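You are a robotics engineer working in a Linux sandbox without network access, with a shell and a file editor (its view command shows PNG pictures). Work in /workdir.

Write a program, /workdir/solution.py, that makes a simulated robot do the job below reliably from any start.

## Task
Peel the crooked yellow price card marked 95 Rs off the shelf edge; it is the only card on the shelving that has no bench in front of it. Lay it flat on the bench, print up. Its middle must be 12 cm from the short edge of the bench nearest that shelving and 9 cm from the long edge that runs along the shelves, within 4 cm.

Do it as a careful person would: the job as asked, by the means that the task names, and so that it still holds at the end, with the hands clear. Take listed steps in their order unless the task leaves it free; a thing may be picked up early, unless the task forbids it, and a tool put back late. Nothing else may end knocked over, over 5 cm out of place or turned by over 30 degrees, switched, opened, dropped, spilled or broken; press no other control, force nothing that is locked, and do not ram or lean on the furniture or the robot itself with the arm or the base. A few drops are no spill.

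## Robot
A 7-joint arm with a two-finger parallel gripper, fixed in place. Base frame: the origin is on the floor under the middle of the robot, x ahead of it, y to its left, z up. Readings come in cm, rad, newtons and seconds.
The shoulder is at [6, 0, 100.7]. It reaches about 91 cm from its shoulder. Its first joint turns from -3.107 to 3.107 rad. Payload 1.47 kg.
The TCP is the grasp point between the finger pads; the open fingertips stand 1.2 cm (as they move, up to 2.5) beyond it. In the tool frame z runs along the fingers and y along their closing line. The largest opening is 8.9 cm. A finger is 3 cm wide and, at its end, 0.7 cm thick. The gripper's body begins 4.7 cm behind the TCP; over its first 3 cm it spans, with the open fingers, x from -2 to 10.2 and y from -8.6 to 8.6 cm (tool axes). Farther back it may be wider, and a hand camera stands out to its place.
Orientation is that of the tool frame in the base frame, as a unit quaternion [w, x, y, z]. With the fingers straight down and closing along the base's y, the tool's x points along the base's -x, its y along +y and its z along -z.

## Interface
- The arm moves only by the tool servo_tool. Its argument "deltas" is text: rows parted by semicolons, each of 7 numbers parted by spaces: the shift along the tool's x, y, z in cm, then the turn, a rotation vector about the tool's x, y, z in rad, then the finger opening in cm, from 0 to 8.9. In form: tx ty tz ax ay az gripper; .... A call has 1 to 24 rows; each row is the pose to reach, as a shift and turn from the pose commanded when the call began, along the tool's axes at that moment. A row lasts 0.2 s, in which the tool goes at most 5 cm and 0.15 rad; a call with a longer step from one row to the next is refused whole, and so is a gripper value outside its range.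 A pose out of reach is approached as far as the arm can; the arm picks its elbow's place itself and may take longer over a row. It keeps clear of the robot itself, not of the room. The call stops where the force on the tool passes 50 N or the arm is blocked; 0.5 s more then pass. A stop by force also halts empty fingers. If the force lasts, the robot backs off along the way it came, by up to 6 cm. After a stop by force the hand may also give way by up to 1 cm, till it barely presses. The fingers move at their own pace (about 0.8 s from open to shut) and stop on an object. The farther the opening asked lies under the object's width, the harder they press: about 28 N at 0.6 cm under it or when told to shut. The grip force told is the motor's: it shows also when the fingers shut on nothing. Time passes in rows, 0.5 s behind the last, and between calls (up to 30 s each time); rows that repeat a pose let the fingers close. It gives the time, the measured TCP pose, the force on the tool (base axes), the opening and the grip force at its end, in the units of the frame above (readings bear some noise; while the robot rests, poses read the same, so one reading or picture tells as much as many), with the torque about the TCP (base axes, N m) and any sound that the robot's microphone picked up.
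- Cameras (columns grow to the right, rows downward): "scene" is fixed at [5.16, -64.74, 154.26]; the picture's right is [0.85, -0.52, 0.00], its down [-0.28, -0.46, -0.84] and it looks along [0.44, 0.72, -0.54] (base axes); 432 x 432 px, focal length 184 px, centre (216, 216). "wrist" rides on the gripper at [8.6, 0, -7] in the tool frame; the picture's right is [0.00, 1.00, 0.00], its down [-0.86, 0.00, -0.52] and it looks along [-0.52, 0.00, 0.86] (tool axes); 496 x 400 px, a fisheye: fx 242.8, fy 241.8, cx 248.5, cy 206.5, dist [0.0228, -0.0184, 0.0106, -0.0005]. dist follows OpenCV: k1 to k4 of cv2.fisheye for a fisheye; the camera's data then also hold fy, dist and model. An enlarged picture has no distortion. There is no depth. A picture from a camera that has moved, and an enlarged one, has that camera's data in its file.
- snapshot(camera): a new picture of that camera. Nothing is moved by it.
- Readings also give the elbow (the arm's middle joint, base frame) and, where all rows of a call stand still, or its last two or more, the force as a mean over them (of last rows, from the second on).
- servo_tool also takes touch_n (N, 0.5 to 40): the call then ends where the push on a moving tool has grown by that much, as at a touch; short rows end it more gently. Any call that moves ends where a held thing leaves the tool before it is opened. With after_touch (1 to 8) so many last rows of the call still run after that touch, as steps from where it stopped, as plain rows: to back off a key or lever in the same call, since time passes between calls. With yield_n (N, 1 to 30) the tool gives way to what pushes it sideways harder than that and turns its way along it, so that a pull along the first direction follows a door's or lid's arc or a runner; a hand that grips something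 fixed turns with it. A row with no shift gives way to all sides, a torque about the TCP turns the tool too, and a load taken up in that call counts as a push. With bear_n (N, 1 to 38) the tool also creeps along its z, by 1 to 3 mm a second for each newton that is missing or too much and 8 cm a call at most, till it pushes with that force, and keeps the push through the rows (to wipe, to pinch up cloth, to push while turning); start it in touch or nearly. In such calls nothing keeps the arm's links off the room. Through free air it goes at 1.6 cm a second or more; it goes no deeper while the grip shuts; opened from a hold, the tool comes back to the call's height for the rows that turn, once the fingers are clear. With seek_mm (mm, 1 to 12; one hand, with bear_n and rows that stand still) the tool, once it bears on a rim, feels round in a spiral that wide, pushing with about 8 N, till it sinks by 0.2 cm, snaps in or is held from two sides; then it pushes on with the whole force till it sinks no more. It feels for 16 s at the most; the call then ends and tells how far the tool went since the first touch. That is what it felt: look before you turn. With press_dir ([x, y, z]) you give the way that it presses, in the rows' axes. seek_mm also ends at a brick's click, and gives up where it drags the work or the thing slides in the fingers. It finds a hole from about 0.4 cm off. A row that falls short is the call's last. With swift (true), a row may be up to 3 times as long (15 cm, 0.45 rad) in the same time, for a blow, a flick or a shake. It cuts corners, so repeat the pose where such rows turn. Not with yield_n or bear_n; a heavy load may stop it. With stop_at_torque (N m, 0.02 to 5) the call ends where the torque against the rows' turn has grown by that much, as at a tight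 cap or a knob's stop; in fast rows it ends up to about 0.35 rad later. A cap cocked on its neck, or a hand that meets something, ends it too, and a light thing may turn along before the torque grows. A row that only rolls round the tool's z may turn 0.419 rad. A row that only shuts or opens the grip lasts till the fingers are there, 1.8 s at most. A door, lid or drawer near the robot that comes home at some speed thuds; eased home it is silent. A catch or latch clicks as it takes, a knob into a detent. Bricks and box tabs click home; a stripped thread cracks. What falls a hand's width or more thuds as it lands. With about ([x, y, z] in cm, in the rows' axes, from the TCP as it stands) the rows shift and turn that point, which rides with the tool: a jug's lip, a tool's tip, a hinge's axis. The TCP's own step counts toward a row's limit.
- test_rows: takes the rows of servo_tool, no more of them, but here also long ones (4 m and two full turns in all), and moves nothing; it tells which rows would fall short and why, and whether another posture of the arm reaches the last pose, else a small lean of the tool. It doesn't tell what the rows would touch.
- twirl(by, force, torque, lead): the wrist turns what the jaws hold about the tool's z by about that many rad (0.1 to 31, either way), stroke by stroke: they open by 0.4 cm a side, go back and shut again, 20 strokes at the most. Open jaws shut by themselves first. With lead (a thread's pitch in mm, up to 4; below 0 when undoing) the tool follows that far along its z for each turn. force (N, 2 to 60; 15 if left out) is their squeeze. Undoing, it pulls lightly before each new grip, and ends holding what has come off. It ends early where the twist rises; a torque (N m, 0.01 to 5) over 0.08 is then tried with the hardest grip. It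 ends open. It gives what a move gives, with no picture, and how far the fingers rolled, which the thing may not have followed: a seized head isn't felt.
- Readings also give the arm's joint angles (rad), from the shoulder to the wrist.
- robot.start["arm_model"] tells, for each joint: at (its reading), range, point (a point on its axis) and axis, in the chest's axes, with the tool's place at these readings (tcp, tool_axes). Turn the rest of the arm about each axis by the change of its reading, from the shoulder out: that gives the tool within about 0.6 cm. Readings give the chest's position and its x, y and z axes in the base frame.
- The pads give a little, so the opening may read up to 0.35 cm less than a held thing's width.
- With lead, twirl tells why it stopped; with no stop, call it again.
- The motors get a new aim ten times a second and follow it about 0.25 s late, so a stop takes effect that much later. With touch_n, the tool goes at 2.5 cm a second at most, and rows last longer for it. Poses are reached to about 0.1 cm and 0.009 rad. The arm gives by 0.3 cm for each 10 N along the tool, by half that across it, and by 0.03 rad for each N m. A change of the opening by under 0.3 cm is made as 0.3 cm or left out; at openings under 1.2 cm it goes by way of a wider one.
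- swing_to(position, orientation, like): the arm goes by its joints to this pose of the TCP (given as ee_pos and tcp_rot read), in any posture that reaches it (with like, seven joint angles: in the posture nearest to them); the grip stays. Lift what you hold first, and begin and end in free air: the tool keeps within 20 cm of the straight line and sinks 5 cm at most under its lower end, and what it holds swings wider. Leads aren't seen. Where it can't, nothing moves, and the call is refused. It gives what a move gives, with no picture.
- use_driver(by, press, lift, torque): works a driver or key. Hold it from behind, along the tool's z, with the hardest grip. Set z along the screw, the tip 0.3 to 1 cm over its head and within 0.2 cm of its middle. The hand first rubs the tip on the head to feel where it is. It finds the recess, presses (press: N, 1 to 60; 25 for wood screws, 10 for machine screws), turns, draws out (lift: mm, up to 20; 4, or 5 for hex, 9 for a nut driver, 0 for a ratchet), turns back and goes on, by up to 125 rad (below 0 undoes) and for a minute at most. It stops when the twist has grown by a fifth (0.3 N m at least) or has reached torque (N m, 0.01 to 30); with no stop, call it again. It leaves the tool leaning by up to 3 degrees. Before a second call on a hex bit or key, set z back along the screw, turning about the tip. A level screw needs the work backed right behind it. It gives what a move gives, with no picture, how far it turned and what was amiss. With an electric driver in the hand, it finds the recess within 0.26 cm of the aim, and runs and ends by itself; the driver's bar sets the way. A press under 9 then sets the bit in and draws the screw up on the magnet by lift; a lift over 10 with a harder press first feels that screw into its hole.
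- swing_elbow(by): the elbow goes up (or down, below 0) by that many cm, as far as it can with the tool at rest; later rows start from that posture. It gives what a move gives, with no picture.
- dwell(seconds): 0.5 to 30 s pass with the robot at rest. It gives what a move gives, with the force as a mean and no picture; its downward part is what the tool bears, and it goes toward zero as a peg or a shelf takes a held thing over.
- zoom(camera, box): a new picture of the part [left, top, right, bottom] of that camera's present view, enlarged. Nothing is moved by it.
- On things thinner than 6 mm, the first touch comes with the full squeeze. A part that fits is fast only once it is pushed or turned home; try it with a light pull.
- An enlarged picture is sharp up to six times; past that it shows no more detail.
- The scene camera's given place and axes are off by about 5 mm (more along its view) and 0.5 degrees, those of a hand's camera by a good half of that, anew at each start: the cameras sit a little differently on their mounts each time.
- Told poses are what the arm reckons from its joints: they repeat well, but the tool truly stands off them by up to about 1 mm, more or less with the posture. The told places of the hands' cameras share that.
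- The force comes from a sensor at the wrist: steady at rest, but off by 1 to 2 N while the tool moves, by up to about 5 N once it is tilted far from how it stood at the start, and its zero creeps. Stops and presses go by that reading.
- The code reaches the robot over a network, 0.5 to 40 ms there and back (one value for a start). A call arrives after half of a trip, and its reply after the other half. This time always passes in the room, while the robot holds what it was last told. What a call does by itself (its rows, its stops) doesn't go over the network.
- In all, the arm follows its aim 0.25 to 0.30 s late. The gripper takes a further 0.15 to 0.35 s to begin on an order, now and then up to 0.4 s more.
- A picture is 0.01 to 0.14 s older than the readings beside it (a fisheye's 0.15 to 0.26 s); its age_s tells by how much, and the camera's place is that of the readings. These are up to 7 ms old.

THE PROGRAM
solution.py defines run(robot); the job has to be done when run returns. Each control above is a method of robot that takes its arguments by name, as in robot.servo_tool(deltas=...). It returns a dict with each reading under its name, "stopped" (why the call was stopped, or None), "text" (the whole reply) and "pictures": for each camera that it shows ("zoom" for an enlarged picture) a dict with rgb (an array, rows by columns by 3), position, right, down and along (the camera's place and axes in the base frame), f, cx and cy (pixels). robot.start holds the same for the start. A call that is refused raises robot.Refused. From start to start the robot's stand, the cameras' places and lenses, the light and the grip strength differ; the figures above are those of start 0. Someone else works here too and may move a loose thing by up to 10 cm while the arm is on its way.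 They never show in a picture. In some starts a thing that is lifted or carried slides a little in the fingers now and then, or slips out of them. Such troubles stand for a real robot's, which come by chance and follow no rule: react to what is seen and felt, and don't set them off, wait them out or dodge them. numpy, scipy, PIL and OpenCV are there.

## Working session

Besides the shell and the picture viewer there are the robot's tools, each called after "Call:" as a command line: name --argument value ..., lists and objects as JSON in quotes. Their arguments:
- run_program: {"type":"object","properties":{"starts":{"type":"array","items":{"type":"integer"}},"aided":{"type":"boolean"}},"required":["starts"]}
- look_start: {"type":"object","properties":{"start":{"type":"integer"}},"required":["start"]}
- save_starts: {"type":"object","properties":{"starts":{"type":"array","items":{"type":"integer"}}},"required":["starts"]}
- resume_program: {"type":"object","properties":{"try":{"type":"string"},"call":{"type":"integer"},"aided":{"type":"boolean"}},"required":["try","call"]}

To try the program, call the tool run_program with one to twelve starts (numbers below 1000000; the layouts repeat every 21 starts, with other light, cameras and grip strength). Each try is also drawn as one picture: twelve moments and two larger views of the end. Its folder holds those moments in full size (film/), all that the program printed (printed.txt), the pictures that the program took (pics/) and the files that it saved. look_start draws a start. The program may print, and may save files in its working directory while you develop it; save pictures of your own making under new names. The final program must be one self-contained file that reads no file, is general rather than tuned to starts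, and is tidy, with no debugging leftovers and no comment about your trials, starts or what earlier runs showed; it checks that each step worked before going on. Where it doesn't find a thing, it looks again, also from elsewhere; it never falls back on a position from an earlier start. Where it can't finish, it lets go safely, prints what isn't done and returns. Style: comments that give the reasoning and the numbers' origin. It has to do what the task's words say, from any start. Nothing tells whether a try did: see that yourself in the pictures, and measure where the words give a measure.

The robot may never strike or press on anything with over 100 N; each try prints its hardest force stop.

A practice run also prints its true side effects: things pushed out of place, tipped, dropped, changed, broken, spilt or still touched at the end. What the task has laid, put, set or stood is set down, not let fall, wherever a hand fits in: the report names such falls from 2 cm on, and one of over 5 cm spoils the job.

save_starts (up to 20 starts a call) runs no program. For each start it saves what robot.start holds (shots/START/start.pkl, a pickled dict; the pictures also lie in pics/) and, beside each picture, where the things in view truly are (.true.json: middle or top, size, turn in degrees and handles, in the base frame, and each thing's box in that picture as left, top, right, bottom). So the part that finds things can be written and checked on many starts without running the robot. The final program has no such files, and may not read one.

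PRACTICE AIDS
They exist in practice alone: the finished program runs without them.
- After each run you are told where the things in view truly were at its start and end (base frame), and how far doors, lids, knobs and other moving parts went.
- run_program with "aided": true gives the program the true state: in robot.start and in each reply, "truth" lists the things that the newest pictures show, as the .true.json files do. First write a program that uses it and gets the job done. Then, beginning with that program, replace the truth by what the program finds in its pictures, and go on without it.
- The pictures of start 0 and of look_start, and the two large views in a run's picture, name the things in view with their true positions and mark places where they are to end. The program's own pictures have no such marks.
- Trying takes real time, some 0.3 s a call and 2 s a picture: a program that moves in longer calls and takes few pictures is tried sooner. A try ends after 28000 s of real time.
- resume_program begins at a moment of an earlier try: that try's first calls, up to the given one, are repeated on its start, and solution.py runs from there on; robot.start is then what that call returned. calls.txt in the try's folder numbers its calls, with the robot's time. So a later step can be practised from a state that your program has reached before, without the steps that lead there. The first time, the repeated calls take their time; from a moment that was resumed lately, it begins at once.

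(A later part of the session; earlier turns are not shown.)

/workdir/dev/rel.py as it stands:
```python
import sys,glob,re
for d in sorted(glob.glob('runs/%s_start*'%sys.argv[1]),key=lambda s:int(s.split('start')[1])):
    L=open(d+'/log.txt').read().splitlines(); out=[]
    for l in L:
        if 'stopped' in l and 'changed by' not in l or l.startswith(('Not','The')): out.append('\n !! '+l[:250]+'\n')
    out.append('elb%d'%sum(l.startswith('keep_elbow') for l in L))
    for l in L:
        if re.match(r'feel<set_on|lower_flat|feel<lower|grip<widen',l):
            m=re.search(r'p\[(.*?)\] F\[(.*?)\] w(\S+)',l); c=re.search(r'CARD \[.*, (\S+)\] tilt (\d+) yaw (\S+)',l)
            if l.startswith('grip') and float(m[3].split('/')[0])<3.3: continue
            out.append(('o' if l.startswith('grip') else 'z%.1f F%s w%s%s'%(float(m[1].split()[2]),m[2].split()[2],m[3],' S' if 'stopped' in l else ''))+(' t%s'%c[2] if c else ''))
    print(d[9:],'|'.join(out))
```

Call:
run_program --starts '[16,18,13,26,27,28]' --aided true

```text
start 16: the program ran to its end; ended at 113 s after 71 calls; force stops 0; side effects: none; picture: runs/022_start16/film.png
truly, at the start (base frame, cm): price card middle [64.1, 34.8, 125.3], turned -45.0 degrees; pricing bench top top [104.7, -43.8, 80.0], turned -45.0 degrees; spray bottle trigger middle [45.8, -8.7, 102.5], turned to -0.0 degrees (shut 0.0, open 20.0); spray bottle middle [49.1, -10.2, 93.5], turned -25.0 degrees; sponge middle [60.1, -20.5, 81.6]; stock card middle [75.7, -34.6, 80.0], turned -45.0 degrees
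truly, at the end (base frame, cm): price card middle [74.5, 8.3, 80.0], turned 8.0 degrees; pricing bench top top [104.7, -43.8, 80.0], turned -45.0 degrees; spray bottle middle [49.1, -10.2, 93.5], turned -25.0 degrees; hand wash pouch middle [97.8, 14.0, 103.1], turned -43.0 degrees; blank price card middle [92.1, -13.9, 84.4], turned -45.0 degrees; price card middle [88.6, -17.5, 84.4], turned -45.0 degrees; sponge middle [60.1, -20.5, 81.6]; price card middle [100.4, -1.4, 86.8], turned -45.0 degrees; card block middle [88.4, -17.6, 81.3], turned -45.0 degrees; price card middle [95.8, 3.2, 125.5], turned -45.0 degrees; stock card middle [75.7, -34.6, 80.0], turned -45.0 degrees
truly, parts that move: spray bottle trigger turns from 0 (shut) to 20 (open) degrees: -0 at the start, -0 to -0 on the way, -0 at the end
Done: the card lies flat and print up, 0.0 cm from its place.

start 18: the program ran to its end; ended at 105 s after 68 calls; force stops 0; side effects: none; picture: runs/022_start18/film.png
truly, at the start (base frame, cm): price card middle [64.1, 34.8, 125.3], turned -45.0 degrees; pricing bench top top [104.7, -43.8, 80.0], turned -45.0 degrees; nozzle cap middle [62.6, 51.5, 110.8], turned -35.0 degrees; spray bottle trigger middle [45.8, -8.7, 102.5], turned to -0.0 degrees (shut 0.0, open 20.0); nozzle cap middle [39.8, 72.0, 110.8], turned -48.0 degrees; toilet cleaner bottle middle [63.8, 50.7, 100.0], turned -35.0 degrees
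truly, at the end (base frame, cm): price card middle [74.1, 7.8, 80.0], turned 9.0 degrees; spray bottle middle [49.1, -10.2, 93.5], turned -25.0 degrees; hand wash pouch middle [97.8, 14.0, 103.1], turned -43.0 degrees; sponge middle [60.1, -20.5, 81.6]; blank price card middle [92.1, -13.9, 84.4], turned -45.0 degrees; price card middle [88.6, -17.5, 84.4], turned -45.0 degrees; price card middle [100.4, -1.4, 86.8], turned -45.0 degrees; card block middle [88.4, -17.6, 81.3], turned -45.0 degrees; price card middle [95.8, 3.2, 125.5], turned -45.0 degrees; stock card middle [75.7, -34.6, 80.0], turned -45.0 degrees
truly, parts that move: spray bottle trigger turns from 0 (shut) to 20 (open) degrees: -0 at the start, -0 to -0 on the way, -0 at the end
Done: the card lies flat and print up, 0.3 cm from its place.

start 13: the program ran to its end; ended at 117 s after 73 calls; force stops 0; side effects: none; picture: runs/022_start13/film.png
truly, at the start (base frame, cm): price card middle [64.1, 34.8, 125.3], turned -45.0 degrees; pricing bench top top [104.7, -43.8, 80.0], turned -45.0 degrees; spray bottle trigger middle [45.8, -8.7, 102.5], turned to -0.0 degrees (shut 0.0, open 20.0); spray bottle middle [49.1, -10.2, 93.5], turned -25.0 degrees; sponge middle [60.1, -20.5, 81.6]
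truly, at the end (base frame, cm): price card middle [75.1, 8.6, 80.0], turned 8.0 degrees; pricing bench top top [104.7, -43.8, 80.0], turned -45.0 degrees; hand wash pouch middle [97.8, 14.0, 103.1], turned -43.0 degrees; spray bottle middle [49.1, -10.2, 93.5], turned -25.0 degrees; blank price card middle [92.1, -13.9, 84.4], turned -45.0 degrees; price card middle [88.6, -17.5, 84.4], turned -45.0 degrees; price card middle [100.4, -1.4, 86.8], turned -45.0 degrees; sponge middle [60.1, -20.5, 81.6]; spray bottle trigger middle [45.8, -8.7, 102.5], turned to -0.0 degrees (shut 0.0, open 20.0); card block middle [88.4, -17.6, 81.3], turned -45.0 degrees; price card middle [95.8, 3.2, 125.5], turned -45.0 degrees; stock card middle [75.7, -34.6, 80.0], turned -45.0 degrees
truly, parts that move: spray bottle trigger turns from 0 (shut) to 20 (open) degrees: -0 at the start, -0 to -0 on the way, -0 at the end
Done: the card lies flat and print up, 0.3 cm from its place.

start 26: the program ran to its end; ended at 101 s after 67 calls; force stops 0; side effects: none; picture: runs/022_start26/film.png
truly, at the start (base frame, cm): price card middle [60.5, 31.3, 125.3], turned -45.0 degrees; pricing bench top top [101.1, -47.3, 80.0], turned -45.0 degrees; nozzle cap middle [59.1, 48.0, 110.8], turned -35.0 degrees; toilet cleaner bottle middle [60.3, 47.2, 100.0], turned -35.0 degrees; bath cleaner bottle middle [37.2, 67.4, 100.0], turned -48.0 degrees; nozzle cap middle [36.3, 68.5, 110.8], turned -48.0 degrees; toilet cleaner bottle middle [48.9, 56.4, 138.8], turned -42.0 degrees; nozzle cap middle [47.4, 73.2, 110.8], turned -37.0 degrees; bath cleaner bottle middle [48.5, 72.3, 100.0], turned -37.0 degrees
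truly, at the end (base frame, cm): price card middle [70.8, 5.1, 80.0], turned 5.0 degrees; spray bottle middle [45.6, -13.8, 93.5], turned -25.0 degrees; hand wash pouch middle [94.3, 10.4, 103.1], turned -43.0 degrees; spray bottle trigger middle [42.3, -12.2, 102.5], turned to -0.0 degrees (shut 0.0, open 20.0); blank price card middle [88.6, -17.5, 84.4], turned -45.0 degrees; sponge middle [56.6, -24.0, 81.6]; price card middle [85.0, -21.0, 84.4], turned -45.0 degrees; price card middle [96.8, -5.0, 86.8], turned -45.0 degrees; card block middle [84.9, -21.2, 81.3], turned -45.0 degrees; price card middle [92.2, -0.4, 125.5], turned -45.0 degrees; stock card middle [72.1, -38.2, 80.0], turned -45.0 degrees
truly, parts that move: spray bottle trigger turns from 0 (shut) to 20 (open) degrees: -0 at the start, -0 to -0 on the way, -0 at the end
Done: the card lies flat and print up, 0.2 cm from its place.

start 27: the program ran to its end; ended at 138 s after 82 calls; force stops 0; side effects: none; picture: runs/022_start27/film.png
truly, at the start (base frame, cm): price card middle [57.0, 27.8, 125.3], turned -45.0 degrees; pricing bench top top [97.6, -50.9, 80.0], turned -45.0 degrees; spray bottle trigger middle [38.8, -15.8, 102.5], turned to -0.0 degrees (shut 0.0, open 20.0); spray bottle middle [42.1, -17.3, 93.5], turned -25.0 degrees; sponge middle [53.0, -27.6, 81.6]
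truly, at the end (base frame, cm): price card middle [66.5, 1.0, 80.0], turned 2.0 degrees; spray bottle middle [42.1, -17.3, 93.5], turned -25.0 degrees; hand wash pouch middle [90.7, 6.9, 103.1], turned -43.0 degrees; spray bottle trigger middle [38.8, -15.8, 102.5], turned to -0.0 degrees (shut 0.0, open 20.0); sponge middle [53.0, -27.6, 81.6]; blank price card middle [85.0, -21.0, 84.4], turned -45.0 degrees; price card middle [81.5, -24.6, 84.4], turned -45.0 degrees; price card middle [93.3, -8.5, 86.8], turned -45.0 degrees; card block middle [81.3, -24.7, 81.3], turned -45.0 degrees; price card middle [88.7, -3.9, 125.5], turned -45.0 degrees; stock card middle [68.6, -41.7, 80.0], turned -45.0 degrees
truly, parts that move: spray bottle trigger turns from 0 (shut) to 20 (open) degrees: -0 at the start, -0 to -0 on the way, -0 at the end
Done: the card lies flat and print up, 0.1 cm from its place.

start 28: the program ran to its end; ended at 106 s after 68 calls; force stops 0; side effects: none; picture: runs/022_start28/film.png
truly, at the start (base frame, cm): price card middle [64.1, 34.8, 125.3], turned -45.0 degrees; pricing bench top top [104.7, -43.8, 80.0], turned -45.0 degrees; nozzle cap middle [62.6, 51.5, 110.8], turned -35.0 degrees; nozzle cap middle [39.8, 72.0, 110.8], turned -48.0 degrees; toilet cleaner bottle middle [63.8, 50.7, 100.0], turned -35.0 degrees; bath cleaner bottle middle [40.8, 70.9, 100.0], turned -48.0 degrees; toilet cleaner bottle middle [52.4, 60.0, 138.8], turned -42.0 degrees; nozzle cap middle [50.9, 76.7, 110.8], turned -37.0 degrees; toilet cleaner bottle middle [66.4, 44.7, 138.8], turned -39.0 degrees; bath cleaner bottle middle [52.1, 75.8, 100.0], turned -37.0 degrees
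truly, at the end (base frame, cm): price card middle [73.8, 8.3, 80.0], turned 9.0 degrees; spray bottle middle [49.1, -10.3, 93.5], turned -25.0 degrees; hand wash pouch middle [97.8, 13.9, 103.1], turned -43.0 degrees; spray bottle trigger middle [45.8, -8.7, 102.5], turned to -0.0 degrees (shut 0.0, open 20.0); sponge middle [60.1, -20.5, 81.6]; blank price card middle [92.1, -14.0, 84.4], turned -45.0 degrees; price card middle [88.6, -17.5, 84.4], turned -45.0 degrees; price card middle [100.4, -1.5, 86.8], turned -45.0 degrees; card block middle [88.4, -17.7, 81.3], turned -45.0 degrees; price card middle [95.8, 3.1, 125.5], turned -45.0 degrees; stock card middle [75.7, -34.6, 80.0], turned -45.0 degrees
truly, parts that move: spray bottle trigger turns from 0 (shut) to 20 (open) degrees: -0 at the start, -0 to -0 on the way, -0 at the end
Done: the card lies flat and print up, 0.2 cm from its place.
```

```bash
cd /workdir; python3 dev/rel.py 022; python3 dev/clear.py 022
```

```text
start13 elb6|z88.2 F-0.2 w0.09/24 t55|z83.6 F-0.1 w3.01/0 t18|z83.7 F1.3 w3.13/3 S t18|o t0|z82.9 F0.1 w3.60/0 t0|z82.6 F0.9 w3.60/0 S t0|o t0|o t0
start16 elb4|z88.4 F-0.2 w0.08/23 t55|z83.7 F0.4 w3.04/1 t18|z83.8 F1.3 w3.12/2 S t18|o t0|z83.0 F0.1 w3.56/0 t0|z82.8 F1.1 w3.56/0 S t0|o t0|o t0
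start18 elb4|z88.1 F0.6 w0.09/15 t55|z83.5 F0.3 w2.99/0 t17|z83.5 F1.5 w3.20/3 S t16|o t0|z82.7 F0.2 w3.55/0 t0|z82.6 F1.5 w3.52/0 S t0|o t0|o t0
start26 elb4|z88.3 F0.1 w0.08/24 t55|z83.6 F0.2 w3.00/0 t18|z83.6 F1.8 w3.16/3 S t17|o t0|z82.9 F-0.2 w3.60/0 t0|z82.7 F1.1 w3.60/0 S t0|o t0|o t0
start27 elb12|z88.3 F-0.2 w0.07/23 t55|z83.7 F-0.1 w2.99/0 t19|z83.8 F1.2 w3.13/3 S t19|o t0|z83.0 F0. w3.60/0 t0|z82.6 F1.4 w3.60/0 S t0|o t0|o t0
start28 elb4|z88.2 F0.5 w0.07/24 t55|z83.7 F0.1 w2.99/0 t18|z83.6 F1.2 w3.15/3 S t17|o t0|z82.9 F0.2 w3.61/0 t0|z82.7 F1.1 w3.61/0 S t0|o t0|o t0
start13 arm-shelf -0.3 feel<pinch; arm-bottle 15.4 grip<widen; cam-shelf -0.3 feel<pinch; hand-bottle 14.3 glide<look_fro; box-shelf -6.2 feel<pinch;
start16 arm-shelf -0.2 feel<pinch; arm-bottle 15.3 lower_flat<lay; cam-shelf -0.2 feel<pinch; hand-bottle 14.5 glide<look_fro; box-shelf -6.1 feel<pinch;
start18 arm-shelf -0.1 feel<pinch; arm-bottle 12.9 feel<set_on_ed; cam-shelf -0.1 feel<pinch; hand-bottle 13.3 glide<look_fro; box-shelf -6.1 feel<pinch;
start26 arm-shelf -0.1 move<pinch; arm-bottle 16.7 feel<set_on_ed; cam-shelf -0.1 move<pinch; hand-bottle 14.1 glide<feel_hei; box-shelf -6.0 feel<pinch;
start27 arm-shelf -0.3 move<pinch; arm-bottle 18.4 feel<feel_heig; cam-shelf -0.4 move<pinch; hand-bottle 13.9 glide<feel_hei; box-shelf -6.3 move<pinch;
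start28 arm-shelf -0.2 feel<pinch; arm-bottle 13.2 feel<set_on_ed; cam-shelf -0.3 feel<pinch; hand-bottle 13.9 glide<look_fro; box-shelf -6.1 feel<pinch;
```

```bash
cd /workdir && wc -l dev/main.py && cat dev/main.py | sed -n 1,420p
```

```text
731 dev/main.py
"""Peel the crooked price card off the shelf edge and lay it on the bench, print up.

All looking is done with the wrist camera. The card is known by the layout of its print, by
hanging crooked and by having no bench in front of it; the handwritten price is not read.
The card's plane gives the directions along and into the shelving, and the bench's corner is
then sought as two edges in those directions.

Lengths are in cm and in the base frame. A tool pose is a place and a rotation matrix whose
columns are the tool's axes.
"""

from collections import namedtuple
from contextlib import suppress
from itertools import chain, product

import cv2
import numpy as np
from scipy.optimize import least_squares
from scipy.spatial.transform import Rotation

UP = np.array([0.0, 0.0, 1.0])

# From the task.
FROM_SHORT_EDGE, FROM_LONG_EDGE, TOLERANCE = 12.0, 9.0, 4.0

# From the robot's description.
SHOULDER = np.array([6.0, 0.0, 100.7])
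REACH = 91.0
CAMERA_AT, CAMERA_ALONG = np.array([8.6, 0.0, -7.0]), np.array([-0.52, 0.0, 0.86])  # tool frame
OPEN = 8.9
TIP = 2.45        # how far the fingertips stand beyond the TCP when the jaws are near shut
MAX_ROWS = 24
TRAVEL_ROWS = 12  # half a call's worth, so that the elbow can't drift far unchecked
FREE_ROWS = 240   # below this picture row the fingers hide the wrist camera's view

BENCH_HEIGHTS = (55.0, 105.0)  # the range searched; any workbench lies within it
TRAVEL_Z = 120.0               # passes over a 30 cm bottle that stands on a bench of usual height

# The shop's card blank. Card frame: x to the right of the print, y up it, z out of it.
# The corners run top left, top right, bottom right, bottom left.
CARD_W, CARD_H, CARD_THICKNESS = 9.8, 7.2, 0.1
CORNERS = np.array([[-1, 1, 0], [1, 1, 0], [1, -1, 0], [-1, -1, 0]]) * [CARD_W / 2, CARD_H / 2, 0]

# The pinch is on the corner that hangs below the shelf's lip. The fingers cover OVERLAP of the
# card's length, OFF_MIDDLE below its middle line: a 3 cm wide finger then lies wholly on the
# card, and the one behind it stays about 1.5 cm under the lip.
OVERLAP, OFF_MIDDLE = 2.4, 2.0
PINCH_GAP = 2.5   # about 1 cm of play on either face, yet the rear finger hardly enters the shelf

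Card = namedtuple('Card', 'centre axes')
Sight = namedtuple('Sight', 'pic quad tool')  # an enlarged picture, the card's corners in it


class Failed(Exception):
    """A step did not work."""


# ---------------------------------------------------------------- geometry

def unit(v):
    return np.asarray(v, float) / np.linalg.norm(v)


def level(v):
    return v * [1, 1, 0]


def turn_by(rotvec):
    return Rotation.from_rotvec(rotvec).as_matrix()


def turn_between(a, b):
    """The rotation vector, in a's axes, that takes the orientation a to b."""
    return Rotation.from_matrix(a.T @ b).as_rotvec()


def tool_frame(z, x):
    """The orientation with the fingers along z and the camera's side towards x."""
    z = unit(z)
    x = unit(x - z * (x @ z))
    return np.column_stack([x, np.cross(z, x), z])


def pitched(heading, degrees):
    """Fingers pointing ahead and down, one above the other, with the camera to their right."""
    pitch = np.radians(degrees)
    return tool_frame(heading * np.cos(pitch) - UP * np.sin(pitch), np.cross(heading, UP))


def heading_to(point):
    return unit(level(point - SHOULDER))


def bearing_of(point):
    x, y, _ = heading_to(point)
    return np.arctan2(y, x)


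def fractions(count):
    return np.arange(1, count + 1) / count


# ---------------------------------------------------------------- moving

class Arm:
    """The arm's kinematics, used to choose poses that suit its joints."""

    def __init__(self, start):
        model = start['arm_model']
        chest, origin = np.array(start['chest axes']).T, np.array(start['chest position'])
        self.at, self.range = np.array(model['at']), np.array(model['range'])
        self.points = np.array(model['point']) @ chest.T + origin
        self.axes = np.array([unit(chest @ axis) for axis in model['axis']])
        self.tcp = chest @ model['tcp'] + origin
        self.tool = Rotation.from_matrix(chest @ np.array(model['tool_axes']).T).as_matrix()

    def pose(self, joints):
        turn, shift = np.eye(3), np.zeros(3)
        for point, step in zip(self.points, turn_by(self.axes * (joints - self.at)[:, None])):
            shift = shift + turn @ (point - step @ point)
            turn = turn @ step
        return turn @ self.tcp + shift, turn @ self.tool

    def solve(self, residual, like):
        # The servo picks its own elbow, which shifts the other joints: keep off their limits.
        low, high = self.range[:, 0] + 0.25, self.range[:, 1] - 0.25
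        first = np.clip(like, low + 1e-3, high - 1e-3)
        return least_squares(residual, first, bounds=(low, high), max_nfev=80).x

    def reaching(self, place, tool, like):
        """Joint angles near `like` for a tool pose (1 rad of error weighs as 30 cm)."""
        def residual(joints):
            p, r = self.pose(joints)
            return np.r_[p - place, 30 * turn_between(r, tool), 0.1 * (joints - like)]
        return self.solve(residual, like)

    def looking(self, eye, target, like):
        """Joint angles near `like` that put the camera near eye, facing target, at any roll."""
        view = turn_by([0, 0.12, 0]) @ unit(CAMERA_ALONG)  # a little above the fingers
        stiffness = np.array([1.5, 0.5, 4, 0.5, 1.5, 1, 1.5])  # most on the elbow's swivel

        def residual(joints):
            p, r = self.pose(joints)
            at = p + r @ CAMERA_AT
            # Shun a straight (singular) wrist, a sharply bent one and a folded elbow.
            strain = 20 * np.maximum(0, [0.35 - joints[5], joints[5] - 2.0, joints[3] - 2.4])
            aim = 20 * (r @ view - unit(target - at))
            return np.r_[0.7 * (at - eye), aim, stiffness * (joints - like), strain]
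        return self.solve(residual, like)


class Hand:
    """Moves the tool by poses in the base frame and keeps its latest readings."""

    def __init__(self, robot):
        self.robot = robot
        self.arm = Arm(robot.start)
        self.opening = OPEN
        self.empty_width = 0.0
        self.note(robot.start)

    def note(self, reply):
        w, x, y, z = reply['tcp_rot']
        self.place = np.array(reply['ee_pos'])
        self.tool = Rotation.from_quat([x, y, z, w]).as_matrix()
        self.joints = np.array(reply['joint angles'])
        self.width = reply['gripper_width']
        return reply['stopped']

    def holds_card(self):
        # The grip force also shows on nothing, so go by the width; the pads give a little.
        return self.opening == 0 and self.width > self.empty_width + CARD_THICKNESS / 3

    def send(self, poses, opening=None, **options):
        """One servo call with as many of the poses as it takes. Returns why it stopped, if so."""
        if opening is not None:
            self.opening = opening
        rows = [[*(place - self.place) @ self.tool, *turn_between(self.tool, tool), self.opening]
                for place, tool in poses[:MAX_ROWS]]
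        text = '; '.join(' '.join(f'{value:.4f}' for value in row) for row in rows)
        stopped = self.note(self.robot.servo_tool(deltas=text, **options))
        if stopped and 'blocked' in stopped:  # not a touch of the tool, so never push on
            raise Failed(stopped)
        return stopped

    def keep_elbow_up(self):
        """The servo lets the elbow drift sideways, towards the robot's body or things on the
        bench. The product of sines is the tilt of the elbow's axis, zero when it is on top."""
        if abs(np.sin(self.joints[1]) * np.sin(self.joints[2])) > 0.12:
            with suppress(self.robot.Refused):
                self.note(self.robot.swing_elbow(by=30))

    def travel(self, plan, opening=None):
        """Follows plan(), the poses from the present one on, planning anew after each call."""
        setbacks = 0
        while setbacks < 4:
            poses = plan()
            stopped = self.send(poses[:TRAVEL_ROWS], opening)
            if stopped:
                raise Failed(stopped)
            self.keep_elbow_up()
            # A row that falls short ends the call without a stop, so compare the poses.
            place, tool = poses[:TRAVEL_ROWS][-1]
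            if (np.linalg.norm(place - self.place) > 1.0
                    or np.linalg.norm(turn_between(self.tool, tool)) > 0.06):
                setbacks += 1
            elif len(poses) <= TRAVEL_ROWS:
                return
        raise Failed('a pose is out of reach')

    def line(self, place, tool=None, step=4.0):
        """Poses on a straight line. Steps of 4 cm and 0.12 rad are 80 % of what a row may be."""
        shift = place - self.place
        turn = np.zeros(3) if tool is None else turn_between(self.tool, tool)
        count = int(max(np.linalg.norm(shift) / step, np.linalg.norm(turn) / 0.12)) + 1
        return [(self.place + shift * t, self.tool @ turn_by(turn * t)) for t in fractions(count)]

    def move(self, place, tool=None, opening=None, step=4.0):
        tool = self.tool if tool is None else tool
        self.travel(lambda: self.line(place, tool, step), opening)

    def glide(self, joints, opening=None):
        """Goes to the pose of these joint angles. The TCP goes straight, but the tool turns as
        the joints would, which takes the long way round where a joint's limit calls for it."""
        place = self.arm.pose(joints)[0]

        def tool_at(t):
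            return self.arm.pose(self.joints + (joints - self.joints) * t)[1]

        def plan():
            tools = [tool_at(t) for t in np.linspace(0, 1, 21)]
            turn = 20 * max(np.linalg.norm(turn_between(a, b)) for a, b in zip(tools, tools[1:]))
            count = int(max(np.linalg.norm(place - self.place) / 4.0, turn / 0.12)) + 1
            return [(self.place + (place - self.place) * t, tool_at(t)) for t in fractions(count)]
        self.travel(plan, opening)

    def feel(self, place, force, step=0.2):
        """Creeps towards place; tells whether it met that much force on the way."""
        while True:
            poses = self.line(place, step=step)
            left = np.linalg.norm(place - self.place)
            if self.send(poses, touch_n=force):
                return True
            if len(poses) <= MAX_ROWS:
                return False
            if np.linalg.norm(place - self.place) > left - step:
                raise Failed('a pose is out of reach')

    def grip(self, opening, shift=0.0):
        """Sets the opening, and meanwhile shifts the tool along its closing line."""
        self.send([(self.place + shift * self.tool[:, 1], self.tool)] * 2, opening)

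    def widen(self, by, keep):
        """Opens further, with the finger on the tool's +y (keep 1) or -y (keep -1) staying put."""
        self.grip(self.opening + by, -keep * by / 2)

    def look(self):
        # The fisheye's picture is up to 0.26 s older than its pose: let the arm settle first.
        self.note(self.robot.dwell(seconds=0.5))
        return self.robot.snapshot(camera='wrist')['pictures']['wrist']

    def look_from(self, eye, target, forearm_roll, wrist_roll):
        like = np.array([bearing_of((eye + target) / 2), -0.3, 0, 1.8, forearm_roll, 1, wrist_roll])
        self.glide(self.arm.looking(eye, target, like), OPEN)
        return self.look()


# ---------------------------------------------------------------- seeing a card

def project(pic, points):
    """The pixels of base-frame points, in a fisheye or an enlarged picture."""
    offset = points - pic['position']
    x, y, z = (offset @ pic[axis] for axis in ('right', 'down', 'along'))
    if pic.get('model') == 'fisheye':
        radius = np.maximum(np.hypot(x, y), 1e-9)
        angle = np.arctan2(radius, z)
        scale = angle * np.polyval([*pic['dist'][::-1], 1], angle ** 2) / radius
    else:
        scale = 1 / z
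    fx, fy = pic['f'], pic.get('fy', pic['f'])
    return np.stack([pic['cx'] + fx * scale * x, pic['cy'] + fy * scale * y], -1)


def sample(image, pixels, outside=0):
    pixels = np.float32(pixels)
    return cv2.remap(image, pixels[..., 0], pixels[..., 1], cv2.INTER_LINEAR, borderValue=outside)


def yellowness(rgb):
    """High only where red and green are alike and blue is missing; low on beige and orange."""
    red, green, blue = np.moveaxis(cv2.GaussianBlur(np.float32(rgb), (0, 0), 0.8), 2, 0)
    return np.minimum(red, green) - blue - np.abs(red - green)


def print_likeness(rgb, quad):
    """How well (-1 to 1) the quad's content correlates with a price card's print, upright."""
    pattern = np.full((72, 98, 3), (220, 220, 20), np.float32)  # yellow card, 1 px to the mm
    pattern[1:27, 1:97] = (50, 55, 40)                          # dark header
    pattern[3:25, 4:40] = (150, 150, 150)                       # the shop's name, white on dark
    for left, right in ((4, 47), (51, 94)):
        pattern[35:42, left:right] = (210, 70, 50)              # red caption
        pattern[42:69, left:right] = (215, 215, 225)            # white price field
    flat = np.float32([[0, 0], [98, 0], [98, 72], [0, 72]]) - 0.5
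    warp = cv2.getPerspectiveTransform(np.float32(quad), flat)
    seen = cv2.warpPerspective(np.float32(rgb), warp, (98, 72))
    a, b = (cv2.GaussianBlur(image - image.mean((0, 1)), (0, 0), 2) for image in (seen, pattern))
    return (a * b).sum() / (np.linalg.norm(a) * np.linalg.norm(b) + 1e-6)


def sharpen(yellow, quad):
    """Fits each side of a rough quad to the steepest outward fall of yellow, within 7 px."""
    lines = []
    across = np.arange(-7, 7.01, 0.25)
    for a, b in zip(quad, np.roll(quad, -1, 0)):
        outward = unit([b[1] - a[1], a[0] - b[0]])
        feet = a + np.linspace(0.08, 0.92, 40)[:, None] * (b - a)
        profile = sample(yellow, feet[:, None] + across[:, None] * outward)
        steepest = (profile[:, :-6] - profile[:, 6:]).argmax(1)
        edge = feet + across[3:-3][steepest, None] * outward
        dx, dy, x, y = cv2.fitLine(np.float32(edge), cv2.DIST_HUBER, 0.5, 0.01, 0.01).ravel()
        lines.append([dy, -dx, dx * y - dy * x])
    crossings = np.cross(np.roll(lines, 1, 0), lines).astype(float)
    if np.abs(crossings[:, 2]).min() < 0.1:  # two neighbouring sides are all but parallel
        return quad
    return crossings[:, :2] / crossings[:, 2:]


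def card_outline(rgb):
    """A price card's corners in an enlarged picture, in the order of CORNERS, or None."""
    yellow = yellowness(rgb)
    peak = np.percentile(yellow, 99.5)
    # Thresholds go by the peak, as the light varies. A lower one keeps the thin top border
    # whole; a higher one parts the card from beige labels behind it. 12 is above the grain.
    for share in (0.35, 0.25, 0.5):
        mask = np.uint8(yellow > max(12, share * peak))
        _, labels, stats, _ = cv2.connectedComponentsWithStats(mask)
        for label in 1 + np.argsort(-stats[1:, cv2.CC_STAT_AREA])[:3]:
            hull = cv2.convexHull(np.int32(np.argwhere(labels == label)[:, ::-1]))
            quad = cv2.approxPolyDP(hull, 0.025 * cv2.arcLength(hull, True), True)[:, 0]
            if len(quad) != 4 or cv2.contourArea(quad) < 40 ** 2:
                continue
            quad = sharpen(yellow, sharpen(yellow, quad.astype(float)))
            for first in range(4):
                turned = np.roll(quad, first, 0)
                if print_likeness(rgb, turned) > 0.85:  # leaves room for lettering and glare
                    return turned
    return None


def enlarge(hand, pic, middle, radius):
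    """Zooms in on a square of the present view; gives the Sight of a card in it, or None."""
    height, width = pic['rgb'].shape[:2]
    box = np.clip([*(middle - radius), *(middle + radius)], 0, [width, height] * 2).astype(int)
    if min(box[2:] - box[:2]) < 20:
        return None
    try:
        zoom = hand.robot.zoom(camera='wrist', box=box.tolist())['pictures']['zoom']
    except hand.robot.Refused:
        return None
    quad = card_outline(zoom['rgb'])
    return None if quad is None else Sight(zoom, quad, hand.tool)


def sight_at(hand, pic, point):
    """The card expected at this point. 9 cm is half its diagonal, with 3 cm to spare."""
    radius = pic['f'] * 9 / np.linalg.norm(point - pic['position'])
    return enlarge(hand, pic, project(pic, point), radius)


def sights_in(hand, pic):
    """The cards among the five largest yellow patches of the picture."""
    yellow = yellowness(pic['rgb'])
    mask = np.uint8(yellow > max(15, 0.3 * yellow.max()))
    stats = cv2.connectedComponentsWithStats(cv2.dilate(mask, np.ones((5, 5), np.uint8)))[2][1:]
    for left, top, width, height, _ in sorted(stats, key=lambda s: -s[cv2.CC_STAT_AREA])[:5]:
        middle = np.array([left + width / 2, top + height / 2])
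        sight = enlarge(hand, pic, middle, max(25, 0.9 * max(width, height)))
        if sight:
            yield sight


def card_from(sights):
    """The card's pose from one or more sights, fitted together with the camera's errors."""
    pic, quad, _ = sights[-1]
    lens = np.array([[pic['f'], 0, pic['cx']], [0, pic['f'], pic['cy']], [0, 0, 1]])
    _, rotvec, offset = cv2.solvePnP(CORNERS, quad, lens, None, flags=cv2.SOLVEPNP_IPPE)
    camera = np.column_stack([pic['right'], pic['down'], pic['along']])
    centre, axes = pic['position'] + camera @ offset.ravel(), camera @ turn_by(rotvec.ravel())

    def residual(x):
        corners = centre + x[:3] + CORNERS @ (turn_by(x[3:6]) @ axes).T
        shift, tilt, strays = x[6:9], x[9:12], x[12:].reshape(-1, 3)
        # Each term is divided by its expected size. By the robot's description the mount is off
        # by about 0.25 cm and 0.005 rad, and each told pose by up to 0.1 cm; corners by 0.7 px.
        terms = [shift / 0.25, tilt / 0.005, strays.ravel() / 0.06]
        for (pic, quad, tool), stray in zip(sights, strays):
            eye = pic['position'] + tool @ shift + stray
            seen = project(pic, pic['position'] + (corners - eye) @ turn_by(tool @ tilt))
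            terms.append((seen - quad).ravel() / 0.7)
        return np.concatenate(terms)
    x = least_squares(residual, np.zeros(12 + 3 * len(sights)), x_scale='jac').x
    return Card(centre + x[:3], turn_by(x[3:6]) @ axes)


def shelf_axes(card):
    """The directions to the right along the shelf and into it, from a card on its edge."""
    inward = -unit(level(card.axes[:, 2]))
    return np.cross(inward, UP), inward


# ---------------------------------------------------------------- seeing the bench

def corner_likeness(pic, along, inward, slopes):
    """The log of how much each line of sight looks like the bench's back corner.

    The picture is redrawn as a plan, on a level plane one unit below the camera. There the
    corner has a straight edge running out from the shelves, another running along them, and a
    plain surface between the two.
    """
    plane = slopes[None, :, None] * along + slopes[:, None, None] * inward - UP
```

```bash
cd /workdir && sed -n 420,1000p dev/main.py
```

```text
    plane = slopes[None, :, None] * along + slopes[:, None, None] * inward - UP
    pixels = project(pic, pic['position'] + plane)
    seen = ((pixels[..., 1] > 3) & (pixels[..., 1] < FREE_ROWS)
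            & (np.linalg.norm(pixels - [pic['cx'], pic['cy']], axis=2) < pic['f']))
    # The log makes contrast independent of the light; tanh keeps glints from dominating.
    plan = sample(np.log(np.float32(pic['rgb']).mean(2) + 15), pixels)
    d_inward, d_along = (np.float32(np.tanh(gradient / 0.2) * seen)
                         for gradient in np.gradient(cv2.GaussianBlur(plan, (0, 0), 1.2)))
    span, margin = 60, 8  # plan pixels: about 15 cm and 2 cm on a bench 50 cm below
    short_edge = np.abs(cv2.blur(d_along, (1, span), anchor=(0, span - 1)))
    long_edge = np.abs(cv2.blur(d_inward, (span, 1), anchor=(0, 0)))
    busy = np.float32(np.where(seen, np.hypot(d_inward, d_along), 0.2))
    inner = span - margin
    busy = np.roll(cv2.blur(busy, (inner, inner), anchor=(0, inner - 1)), (margin, -margin), (0, 1))
    # The small constants stand for the camera's grain.
    return np.log(np.sqrt((short_edge + 0.02) * (long_edge + 0.02)) / (busy + 0.05))


def bench_corner(pics, card, along, inward):
    """The point near the card that looks most like the corner in all pictures, and how much."""
    step = 0.005
    slopes = np.arange(-1.3, 1.3, step)
    sideways, depths = np.arange(-30, 50, 0.25), np.arange(-20, 8, 0.25)
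    heights = np.arange(*BENCH_HEIGHTS, 0.5)
    score = np.zeros((len(heights), len(depths), len(sideways)), np.float32)
    for pic in pics:
        likeness = corner_likeness(pic, along, inward, slopes)
        eye = pic['position'] - card.centre
        grid = np.stack(np.meshgrid(sideways - eye @ along, depths - eye @ inward), -1)
        for k, height in enumerate(heights):
            pixels = (grid / (pic['position'][2] - height) - slopes[0]) / step
            score[k] += sample(likeness, pixels, outside=-2)
    k, j, i = np.unravel_index(score.argmax(), score.shape)
    corner = level(card.centre) + sideways[i] * along + depths[j] * inward + heights[k] * UP
    return corner, np.exp(score[k, j, i] / len(pics))


def find_bench(hand, card):
    """The bench's back corner nearest the card and the way it runs from there, or None."""
    right, inward = shelf_axes(card)
    foot = level(card.centre)
    # Camera places (along the shelves, out from them), spread both ways so that each edge gets
    # a parallax. The second set is a further look from elsewhere.
    views = (((-6, 28), (8, 22), (22, 34)), ((0, 32), (12, 20), (26, 28)))
    for places, along in product(views, (right, -right)):
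        target = foot + 15 * along - 15 * inward + np.mean(BENCH_HEIGHTS) * UP
        eyes = [foot + a * along - b * inward + (TRAVEL_Z + 8) * UP for a, b in places]
        # An eye nearer than 20 cm to the shoulder's axis would fold the arm onto the robot.
        pics = [hand.look_from(eye, target, 0, -1.6) for eye in eyes
                if np.linalg.norm(level(eye - SHOULDER)) > 20]
        if len(pics) < 2:
            continue
        corner, likeness = bench_corner(pics, card, along, inward)
        if likeness > 4.5:  # chance crossings of shelf and floor lines reach about half of this
            return corner, along
    return None


def find_task(hand):
    """The crooked card that has no bench in front of it, with that bench's corner and way."""
    hand.move(level(hand.place) + max(hand.place[2], TRAVEL_Z) * UP, opening=OPEN)
    for bearing in np.radians([0, 40, -40, 80]):  # the fisheye spans about 110 degrees
        ahead = np.array([np.cos(bearing), np.sin(bearing), 0])
        eye = SHOULDER + 26 * ahead + 34 * UP
        pic = hand.look_from(eye, eye + 40 * ahead - 17 * UP, -0.5, -2.2)
        cards = [card_from([sight]) for sight in sights_in(hand, pic)]
        for card in sorted(cards, key=lambda card: np.linalg.norm(card.centre - SHOULDER)):
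            upright, crooked = abs(card.axes[2, 2]) < 0.15, abs(card.axes[2, 0]) > 0.15  # 9 degrees
            if upright and crooked and np.linalg.norm(card.centre - SHOULDER) < REACH:
                corner, along = find_bench(hand, card) or (None, None)
                if corner is not None and (corner - card.centre) @ along > 0:
                    return card, corner, along
    raise Failed('no crooked card was found on a shelf beyond the end of a bench')


def feel_height(hand, spot, along):
    """The bench's height, by a light touch: laying down needs it finer than pictures give it."""
    tool = tool_frame(-UP, -along)  # the camera stands out over the bench's free end
    above = hand.arm.reaching(spot + 28 * UP - 8 * heading_to(spot), tool, hand.joints)
    hand.glide(above, opening=0)
    hand.move(spot + (TIP + 4) * UP, tool)
    hand.empty_width = hand.width
    touched = hand.feel(spot + (TIP - 3) * UP, force=3, step=0.3)
    height = hand.place[2] - TIP
    hand.move(hand.place + 4 * UP)
    hand.glide(above)
    if not touched:
        raise Failed('the bench was not felt where it was seen')
    return height


# ---------------------------------------------------------------- taking the card off

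def pinch_pose(card):
    """Fingers along the card's length, one on each face; the camera hangs below, off the shelf."""
    lengthwise, upward, _ = card.axes.T
    place = card.centre - (CARD_W / 2 - OVERLAP + TIP) * lengthwise - OFF_MIDDLE * upward
    return place, tool_frame(lengthwise, -upward)


def stand_off(card):
    """The pose before the pinch: fingertips 2.6 cm short of the card, 12 cm out of the shelf."""
    place, tool = pinch_pose(card)
    return place - 5 * tool[:, 2] - 12 * shelf_axes(card)[1], tool


def measure_card(hand, card):
    """The card's pose from three close views, which roll the arm step by step into the pinch's
    posture. Their different angles let the fit take out the error of the camera's mount."""
    right, inward = shelf_axes(card)
    sights = []
    for offset, roll in (((-9, -26, 5), -0.5), ((-16, -19, -2), -1.2)):
        eye = card.centre + np.array(offset) @ [right, inward, UP]
        pic = hand.look_from(eye, card.centre, roll, -2.8 - roll)
        sights.append(sight_at(hand, pic, card.centre))
    hand.move(*stand_off(card), opening=PINCH_GAP)
    sights.append(sight_at(hand, hand.look(), card.centre))
    if not any(sights):
        raise Failed('the card is not to be seen on the shelf edge')
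    return card_from([sight for sight in sights if sight])


def pinch(hand, card):
    """Slides the jaws over the card's free end and shuts them; tells whether they hold it."""
    place, tool = pinch_pose(card)
    hand.move(place - 5 * tool[:, 2], tool, step=3)
    if not hand.feel(place, force=4, step=1):
        hand.grip(0)
    if hand.holds_card():
        return True
    hand.grip(PINCH_GAP)
    hand.move(place - 5 * tool[:, 2], tool, step=1)
    hand.move(*stand_off(card))
    return False


def peel(hand, card):
    """Swings the held end out, so that the glue parts from one side, and draws the card away."""
    right, inward = shelf_axes(card)
    # The pivot lies beyond the far corner, so that no part of the card presses into the lip.
    pivot = card.centre + 7 * right
    turns = turn_by(np.radians(np.arange(1, 16))[:, None] * UP)
    poses = [(pivot + turn @ (hand.place - pivot), turn @ hand.tool) for turn in turns]
    stopped = hand.send(poses) or hand.send(hand.line(hand.place - 10 * inward, step=1))
    if hand.holds_card():
        if stopped:
            raise Failed(stopped)
        return True
    hand.move(hand.place - 5 * hand.tool[:, 2], opening=PINCH_GAP, step=1)
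    hand.move(*stand_off(card))
    return False


def take_off(hand, card):
    for _ in range(3):
        card = measure_card(hand, card)
        if pinch(hand, card) and peel(hand, card):
            return
    raise Failed('the fingers could not keep hold of the card')


# ---------------------------------------------------------------- laying it down

# The gripper's body is too wide to hold the card flat on the bench. So its far edge is set down
# at STEEP degrees, and its near edge, which clings to the lower pad by its glue, is lowered to
# SHALLOW. That leaves the fingertip 0.5 cm over the bench and the card's middle 1.5 cm over it.
STEEP, SHALLOW = 55.0, 18.0
LAY_GAP = 3.0
# The upper fingertip meets the card where the fingers are steeper than it by
# atan(LAY_GAP / OVERLAP), 51 degrees. Just past upright it is the lower of the two tips.
MEETING, PAST_UPRIGHT = SHALLOW + 51.0, 95.0


def hinged(near_edge, heading, pitch, opening):
    """The tool's pose with the lower pad at the card's near edge."""
    tool = pitched(heading, pitch)
    return near_edge - tool @ [0, opening / 2, TIP - OVERLAP], tool


def set_on_edge(hand, far_edge, heading, inward):
    """Carries the card to the bench and stands it on its far edge, print uppermost."""
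    tool = pitched(heading, STEEP)
    place = far_edge - (TIP - OVERLAP + CARD_W) * tool[:, 2] + 0.2 * UP
    # The wrist rolls through more than half a turn; do that high up and away from the shelves.
    like = np.array([bearing_of(far_edge), 0.3, 0, 1.5, 0, 0.6, np.pi / 2])
    hand.glide(hand.arm.reaching(place + 25 * UP - 8 * inward, tool, like))
    hand.move(place + 10 * UP, tool, step=3)
    hand.move(place + 3.5 * UP, tool, step=2)
    # A card that has shifted in the fingers touches early; stop there, so as not to bend it.
    hand.feel(place, force=2)


def lower_flat(hand, far_edge, heading):
    """Lets the card down from its far edge and nudges it off the pad that it clings to."""
    for _ in range(2):
        hand.widen(LAY_GAP / 2, keep=1)

    def near_edge(slope):
        return far_edge - CARD_W * pitched(heading, slope)[:, 2]
    arc = np.linspace((STEEP, STEEP), (SHALLOW, MEETING), 20)[1:]
    poses = [hinged(near_edge(slope), heading, pitch, LAY_GAP) for slope, pitch in arc]
    hand.send(poses, touch_n=4)

    # Tipping the hand further brings the upper fingertip down on the card. A light push parts
    # the glue, but a hard one wedges the card between the fingers and creases it. So each push
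    # ends at 3 N and the jaws then ease off, till the fingertip has the card flat on the bench.
    for _ in range(5):
        pitch = np.degrees(np.arctan2(-hand.tool[2, 2], hand.tool[:, 2] @ heading))
        pitches = np.linspace(pitch, PAST_UPRIGHT, MAX_ROWS + 1)[1:]
        poses = [hinged(near_edge(SHALLOW), heading, p, hand.opening) for p in pitches]
        if not hand.send(poses, touch_n=3):
            hand.feel(hand.place - 1.2 * UP, force=3, step=0.15)
        fingertip = hand.place + hand.tool @ [0, -hand.opening / 2, TIP]
        hand.widen(0.6, keep=-1)
        if fingertip[2] < far_edge[2] + 0.35:
            break
    else:
        raise Failed('the card did not go down flat')
    hand.widen(0.6, keep=-1)  # pinned by one finger, the card is left by the other
    hand.move(hand.place + 2.5 * UP, step=0.5)


def lay_down(hand, goal, inward):
    heading = heading_to(goal)  # straight out from the shoulder, which spares the wrist's range
    # The card is held off its middle line, and skids up to 1 cm ahead as it comes off the pad.
    far_edge = goal + (CARD_W / 2 - 0.5) * heading + OFF_MIDDLE * np.cross(heading, UP)
    for last_go in (False, True):
        try:
            set_on_edge(hand, far_edge, heading, inward)
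            break
        except Failed:
            if not hand.holds_card():
                break
            if last_go:
                raise
            hand.move(hand.place + 5 * UP - 5 * inward)
    if hand.holds_card():
        lower_flat(hand, far_edge, heading)
    else:
        print('The card slipped out of the fingers; looking for it on the bench.')


def lying_card(hand, goal):
    """The card that lies flat and print up within 20 cm of the goal, seen from up to 3 places."""
    heading = heading_to(goal)
    right = np.cross(heading, UP)
    like = np.array([bearing_of(goal), 0.3, 0, 1.5, 0, 0.8, np.pi / 2])
    for offset in ((-4, 2, 13), (-8, 2, 24), (-12, -4, 30)):
        place = goal + np.array(offset) @ [heading, right, UP]
        hand.glide(hand.arm.reaching(place, pitched(heading, 85), like), OPEN)
        pic = hand.look()
        for sight in filter(None, chain([sight_at(hand, pic, goal)], sights_in(hand, pic))):
            card = card_from([sight])
            offset = card.centre - goal
            if card.axes[2, 2] > 0.97 and abs(offset[2]) < 1 and np.linalg.norm(offset) < 20:
                return card
    raise Failed('the card is not to be seen lying print up near its place')


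def slide(hand, card, goal):
    """Drags the lying card with the fingertips, whose pads grip better than the bench does."""
    tool = pitched(heading_to(goal), 90)
    spot = level(card.centre) + (goal[2] + TIP) * UP
    hand.move(spot + 8 * UP, tool, opening=0)
    hand.move(spot + 1.5 * UP, tool)
    if hand.feel(spot - 0.5 * UP, force=3):
        hand.move(hand.place + level(goal - card.centre), step=0.5)
    hand.move(hand.place + 6 * UP, step=2)


def settle(hand, goal):
    """Checks where the card lies, corrects a miss of over half the tolerance, returns the miss."""
    for slides_left in (3, 2, 1, 0):
        card = lying_card(hand, goal)
        miss = np.linalg.norm(level(card.centre - goal))
        if miss < TOLERANCE / 2 or not slides_left:
            break
        slide(hand, card, goal)
    if miss > TOLERANCE:
        raise Failed(f'the card lies {miss:.1f} cm from its place')
    return miss


def withdraw(hand, carrying):
    """Lets go and backs off along the fingers. A card in mid-air is kept, as it would fall."""
    if carrying and hand.holds_card():
        print('The card is still in the fingers: it could not be set down safely.')
        return
    try:
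        hand.grip(max(hand.opening, PINCH_GAP))
        hand.move(hand.place - 6 * hand.tool[:, 2], step=1)
    except (Failed, hand.robot.Refused) as trouble:
        print(f'The hand could not back off: {trouble}')


def run(robot):
    hand = Hand(robot)
    peeled = False
    try:
        card, corner, along = find_task(hand)
        inward = shelf_axes(card)[1]
        goal = corner + FROM_SHORT_EDGE * along - FROM_LONG_EDGE * inward
        goal[2] = feel_height(hand, goal - 4 * inward, along)  # 4 cm more room for the hand
        take_off(hand, card)
        peeled = True
        lay_down(hand, goal, inward)
        miss = settle(hand, goal)
        print(f'Done: the card lies flat and print up, {miss:.1f} cm from its place.')
    except (Failed, robot.Refused) as trouble:
        left = 'laying the card in its place' if peeled else 'peeling the card off and laying it'
        print(f'Not done: {left} ({trouble}).')
        withdraw(hand, peeled)
```

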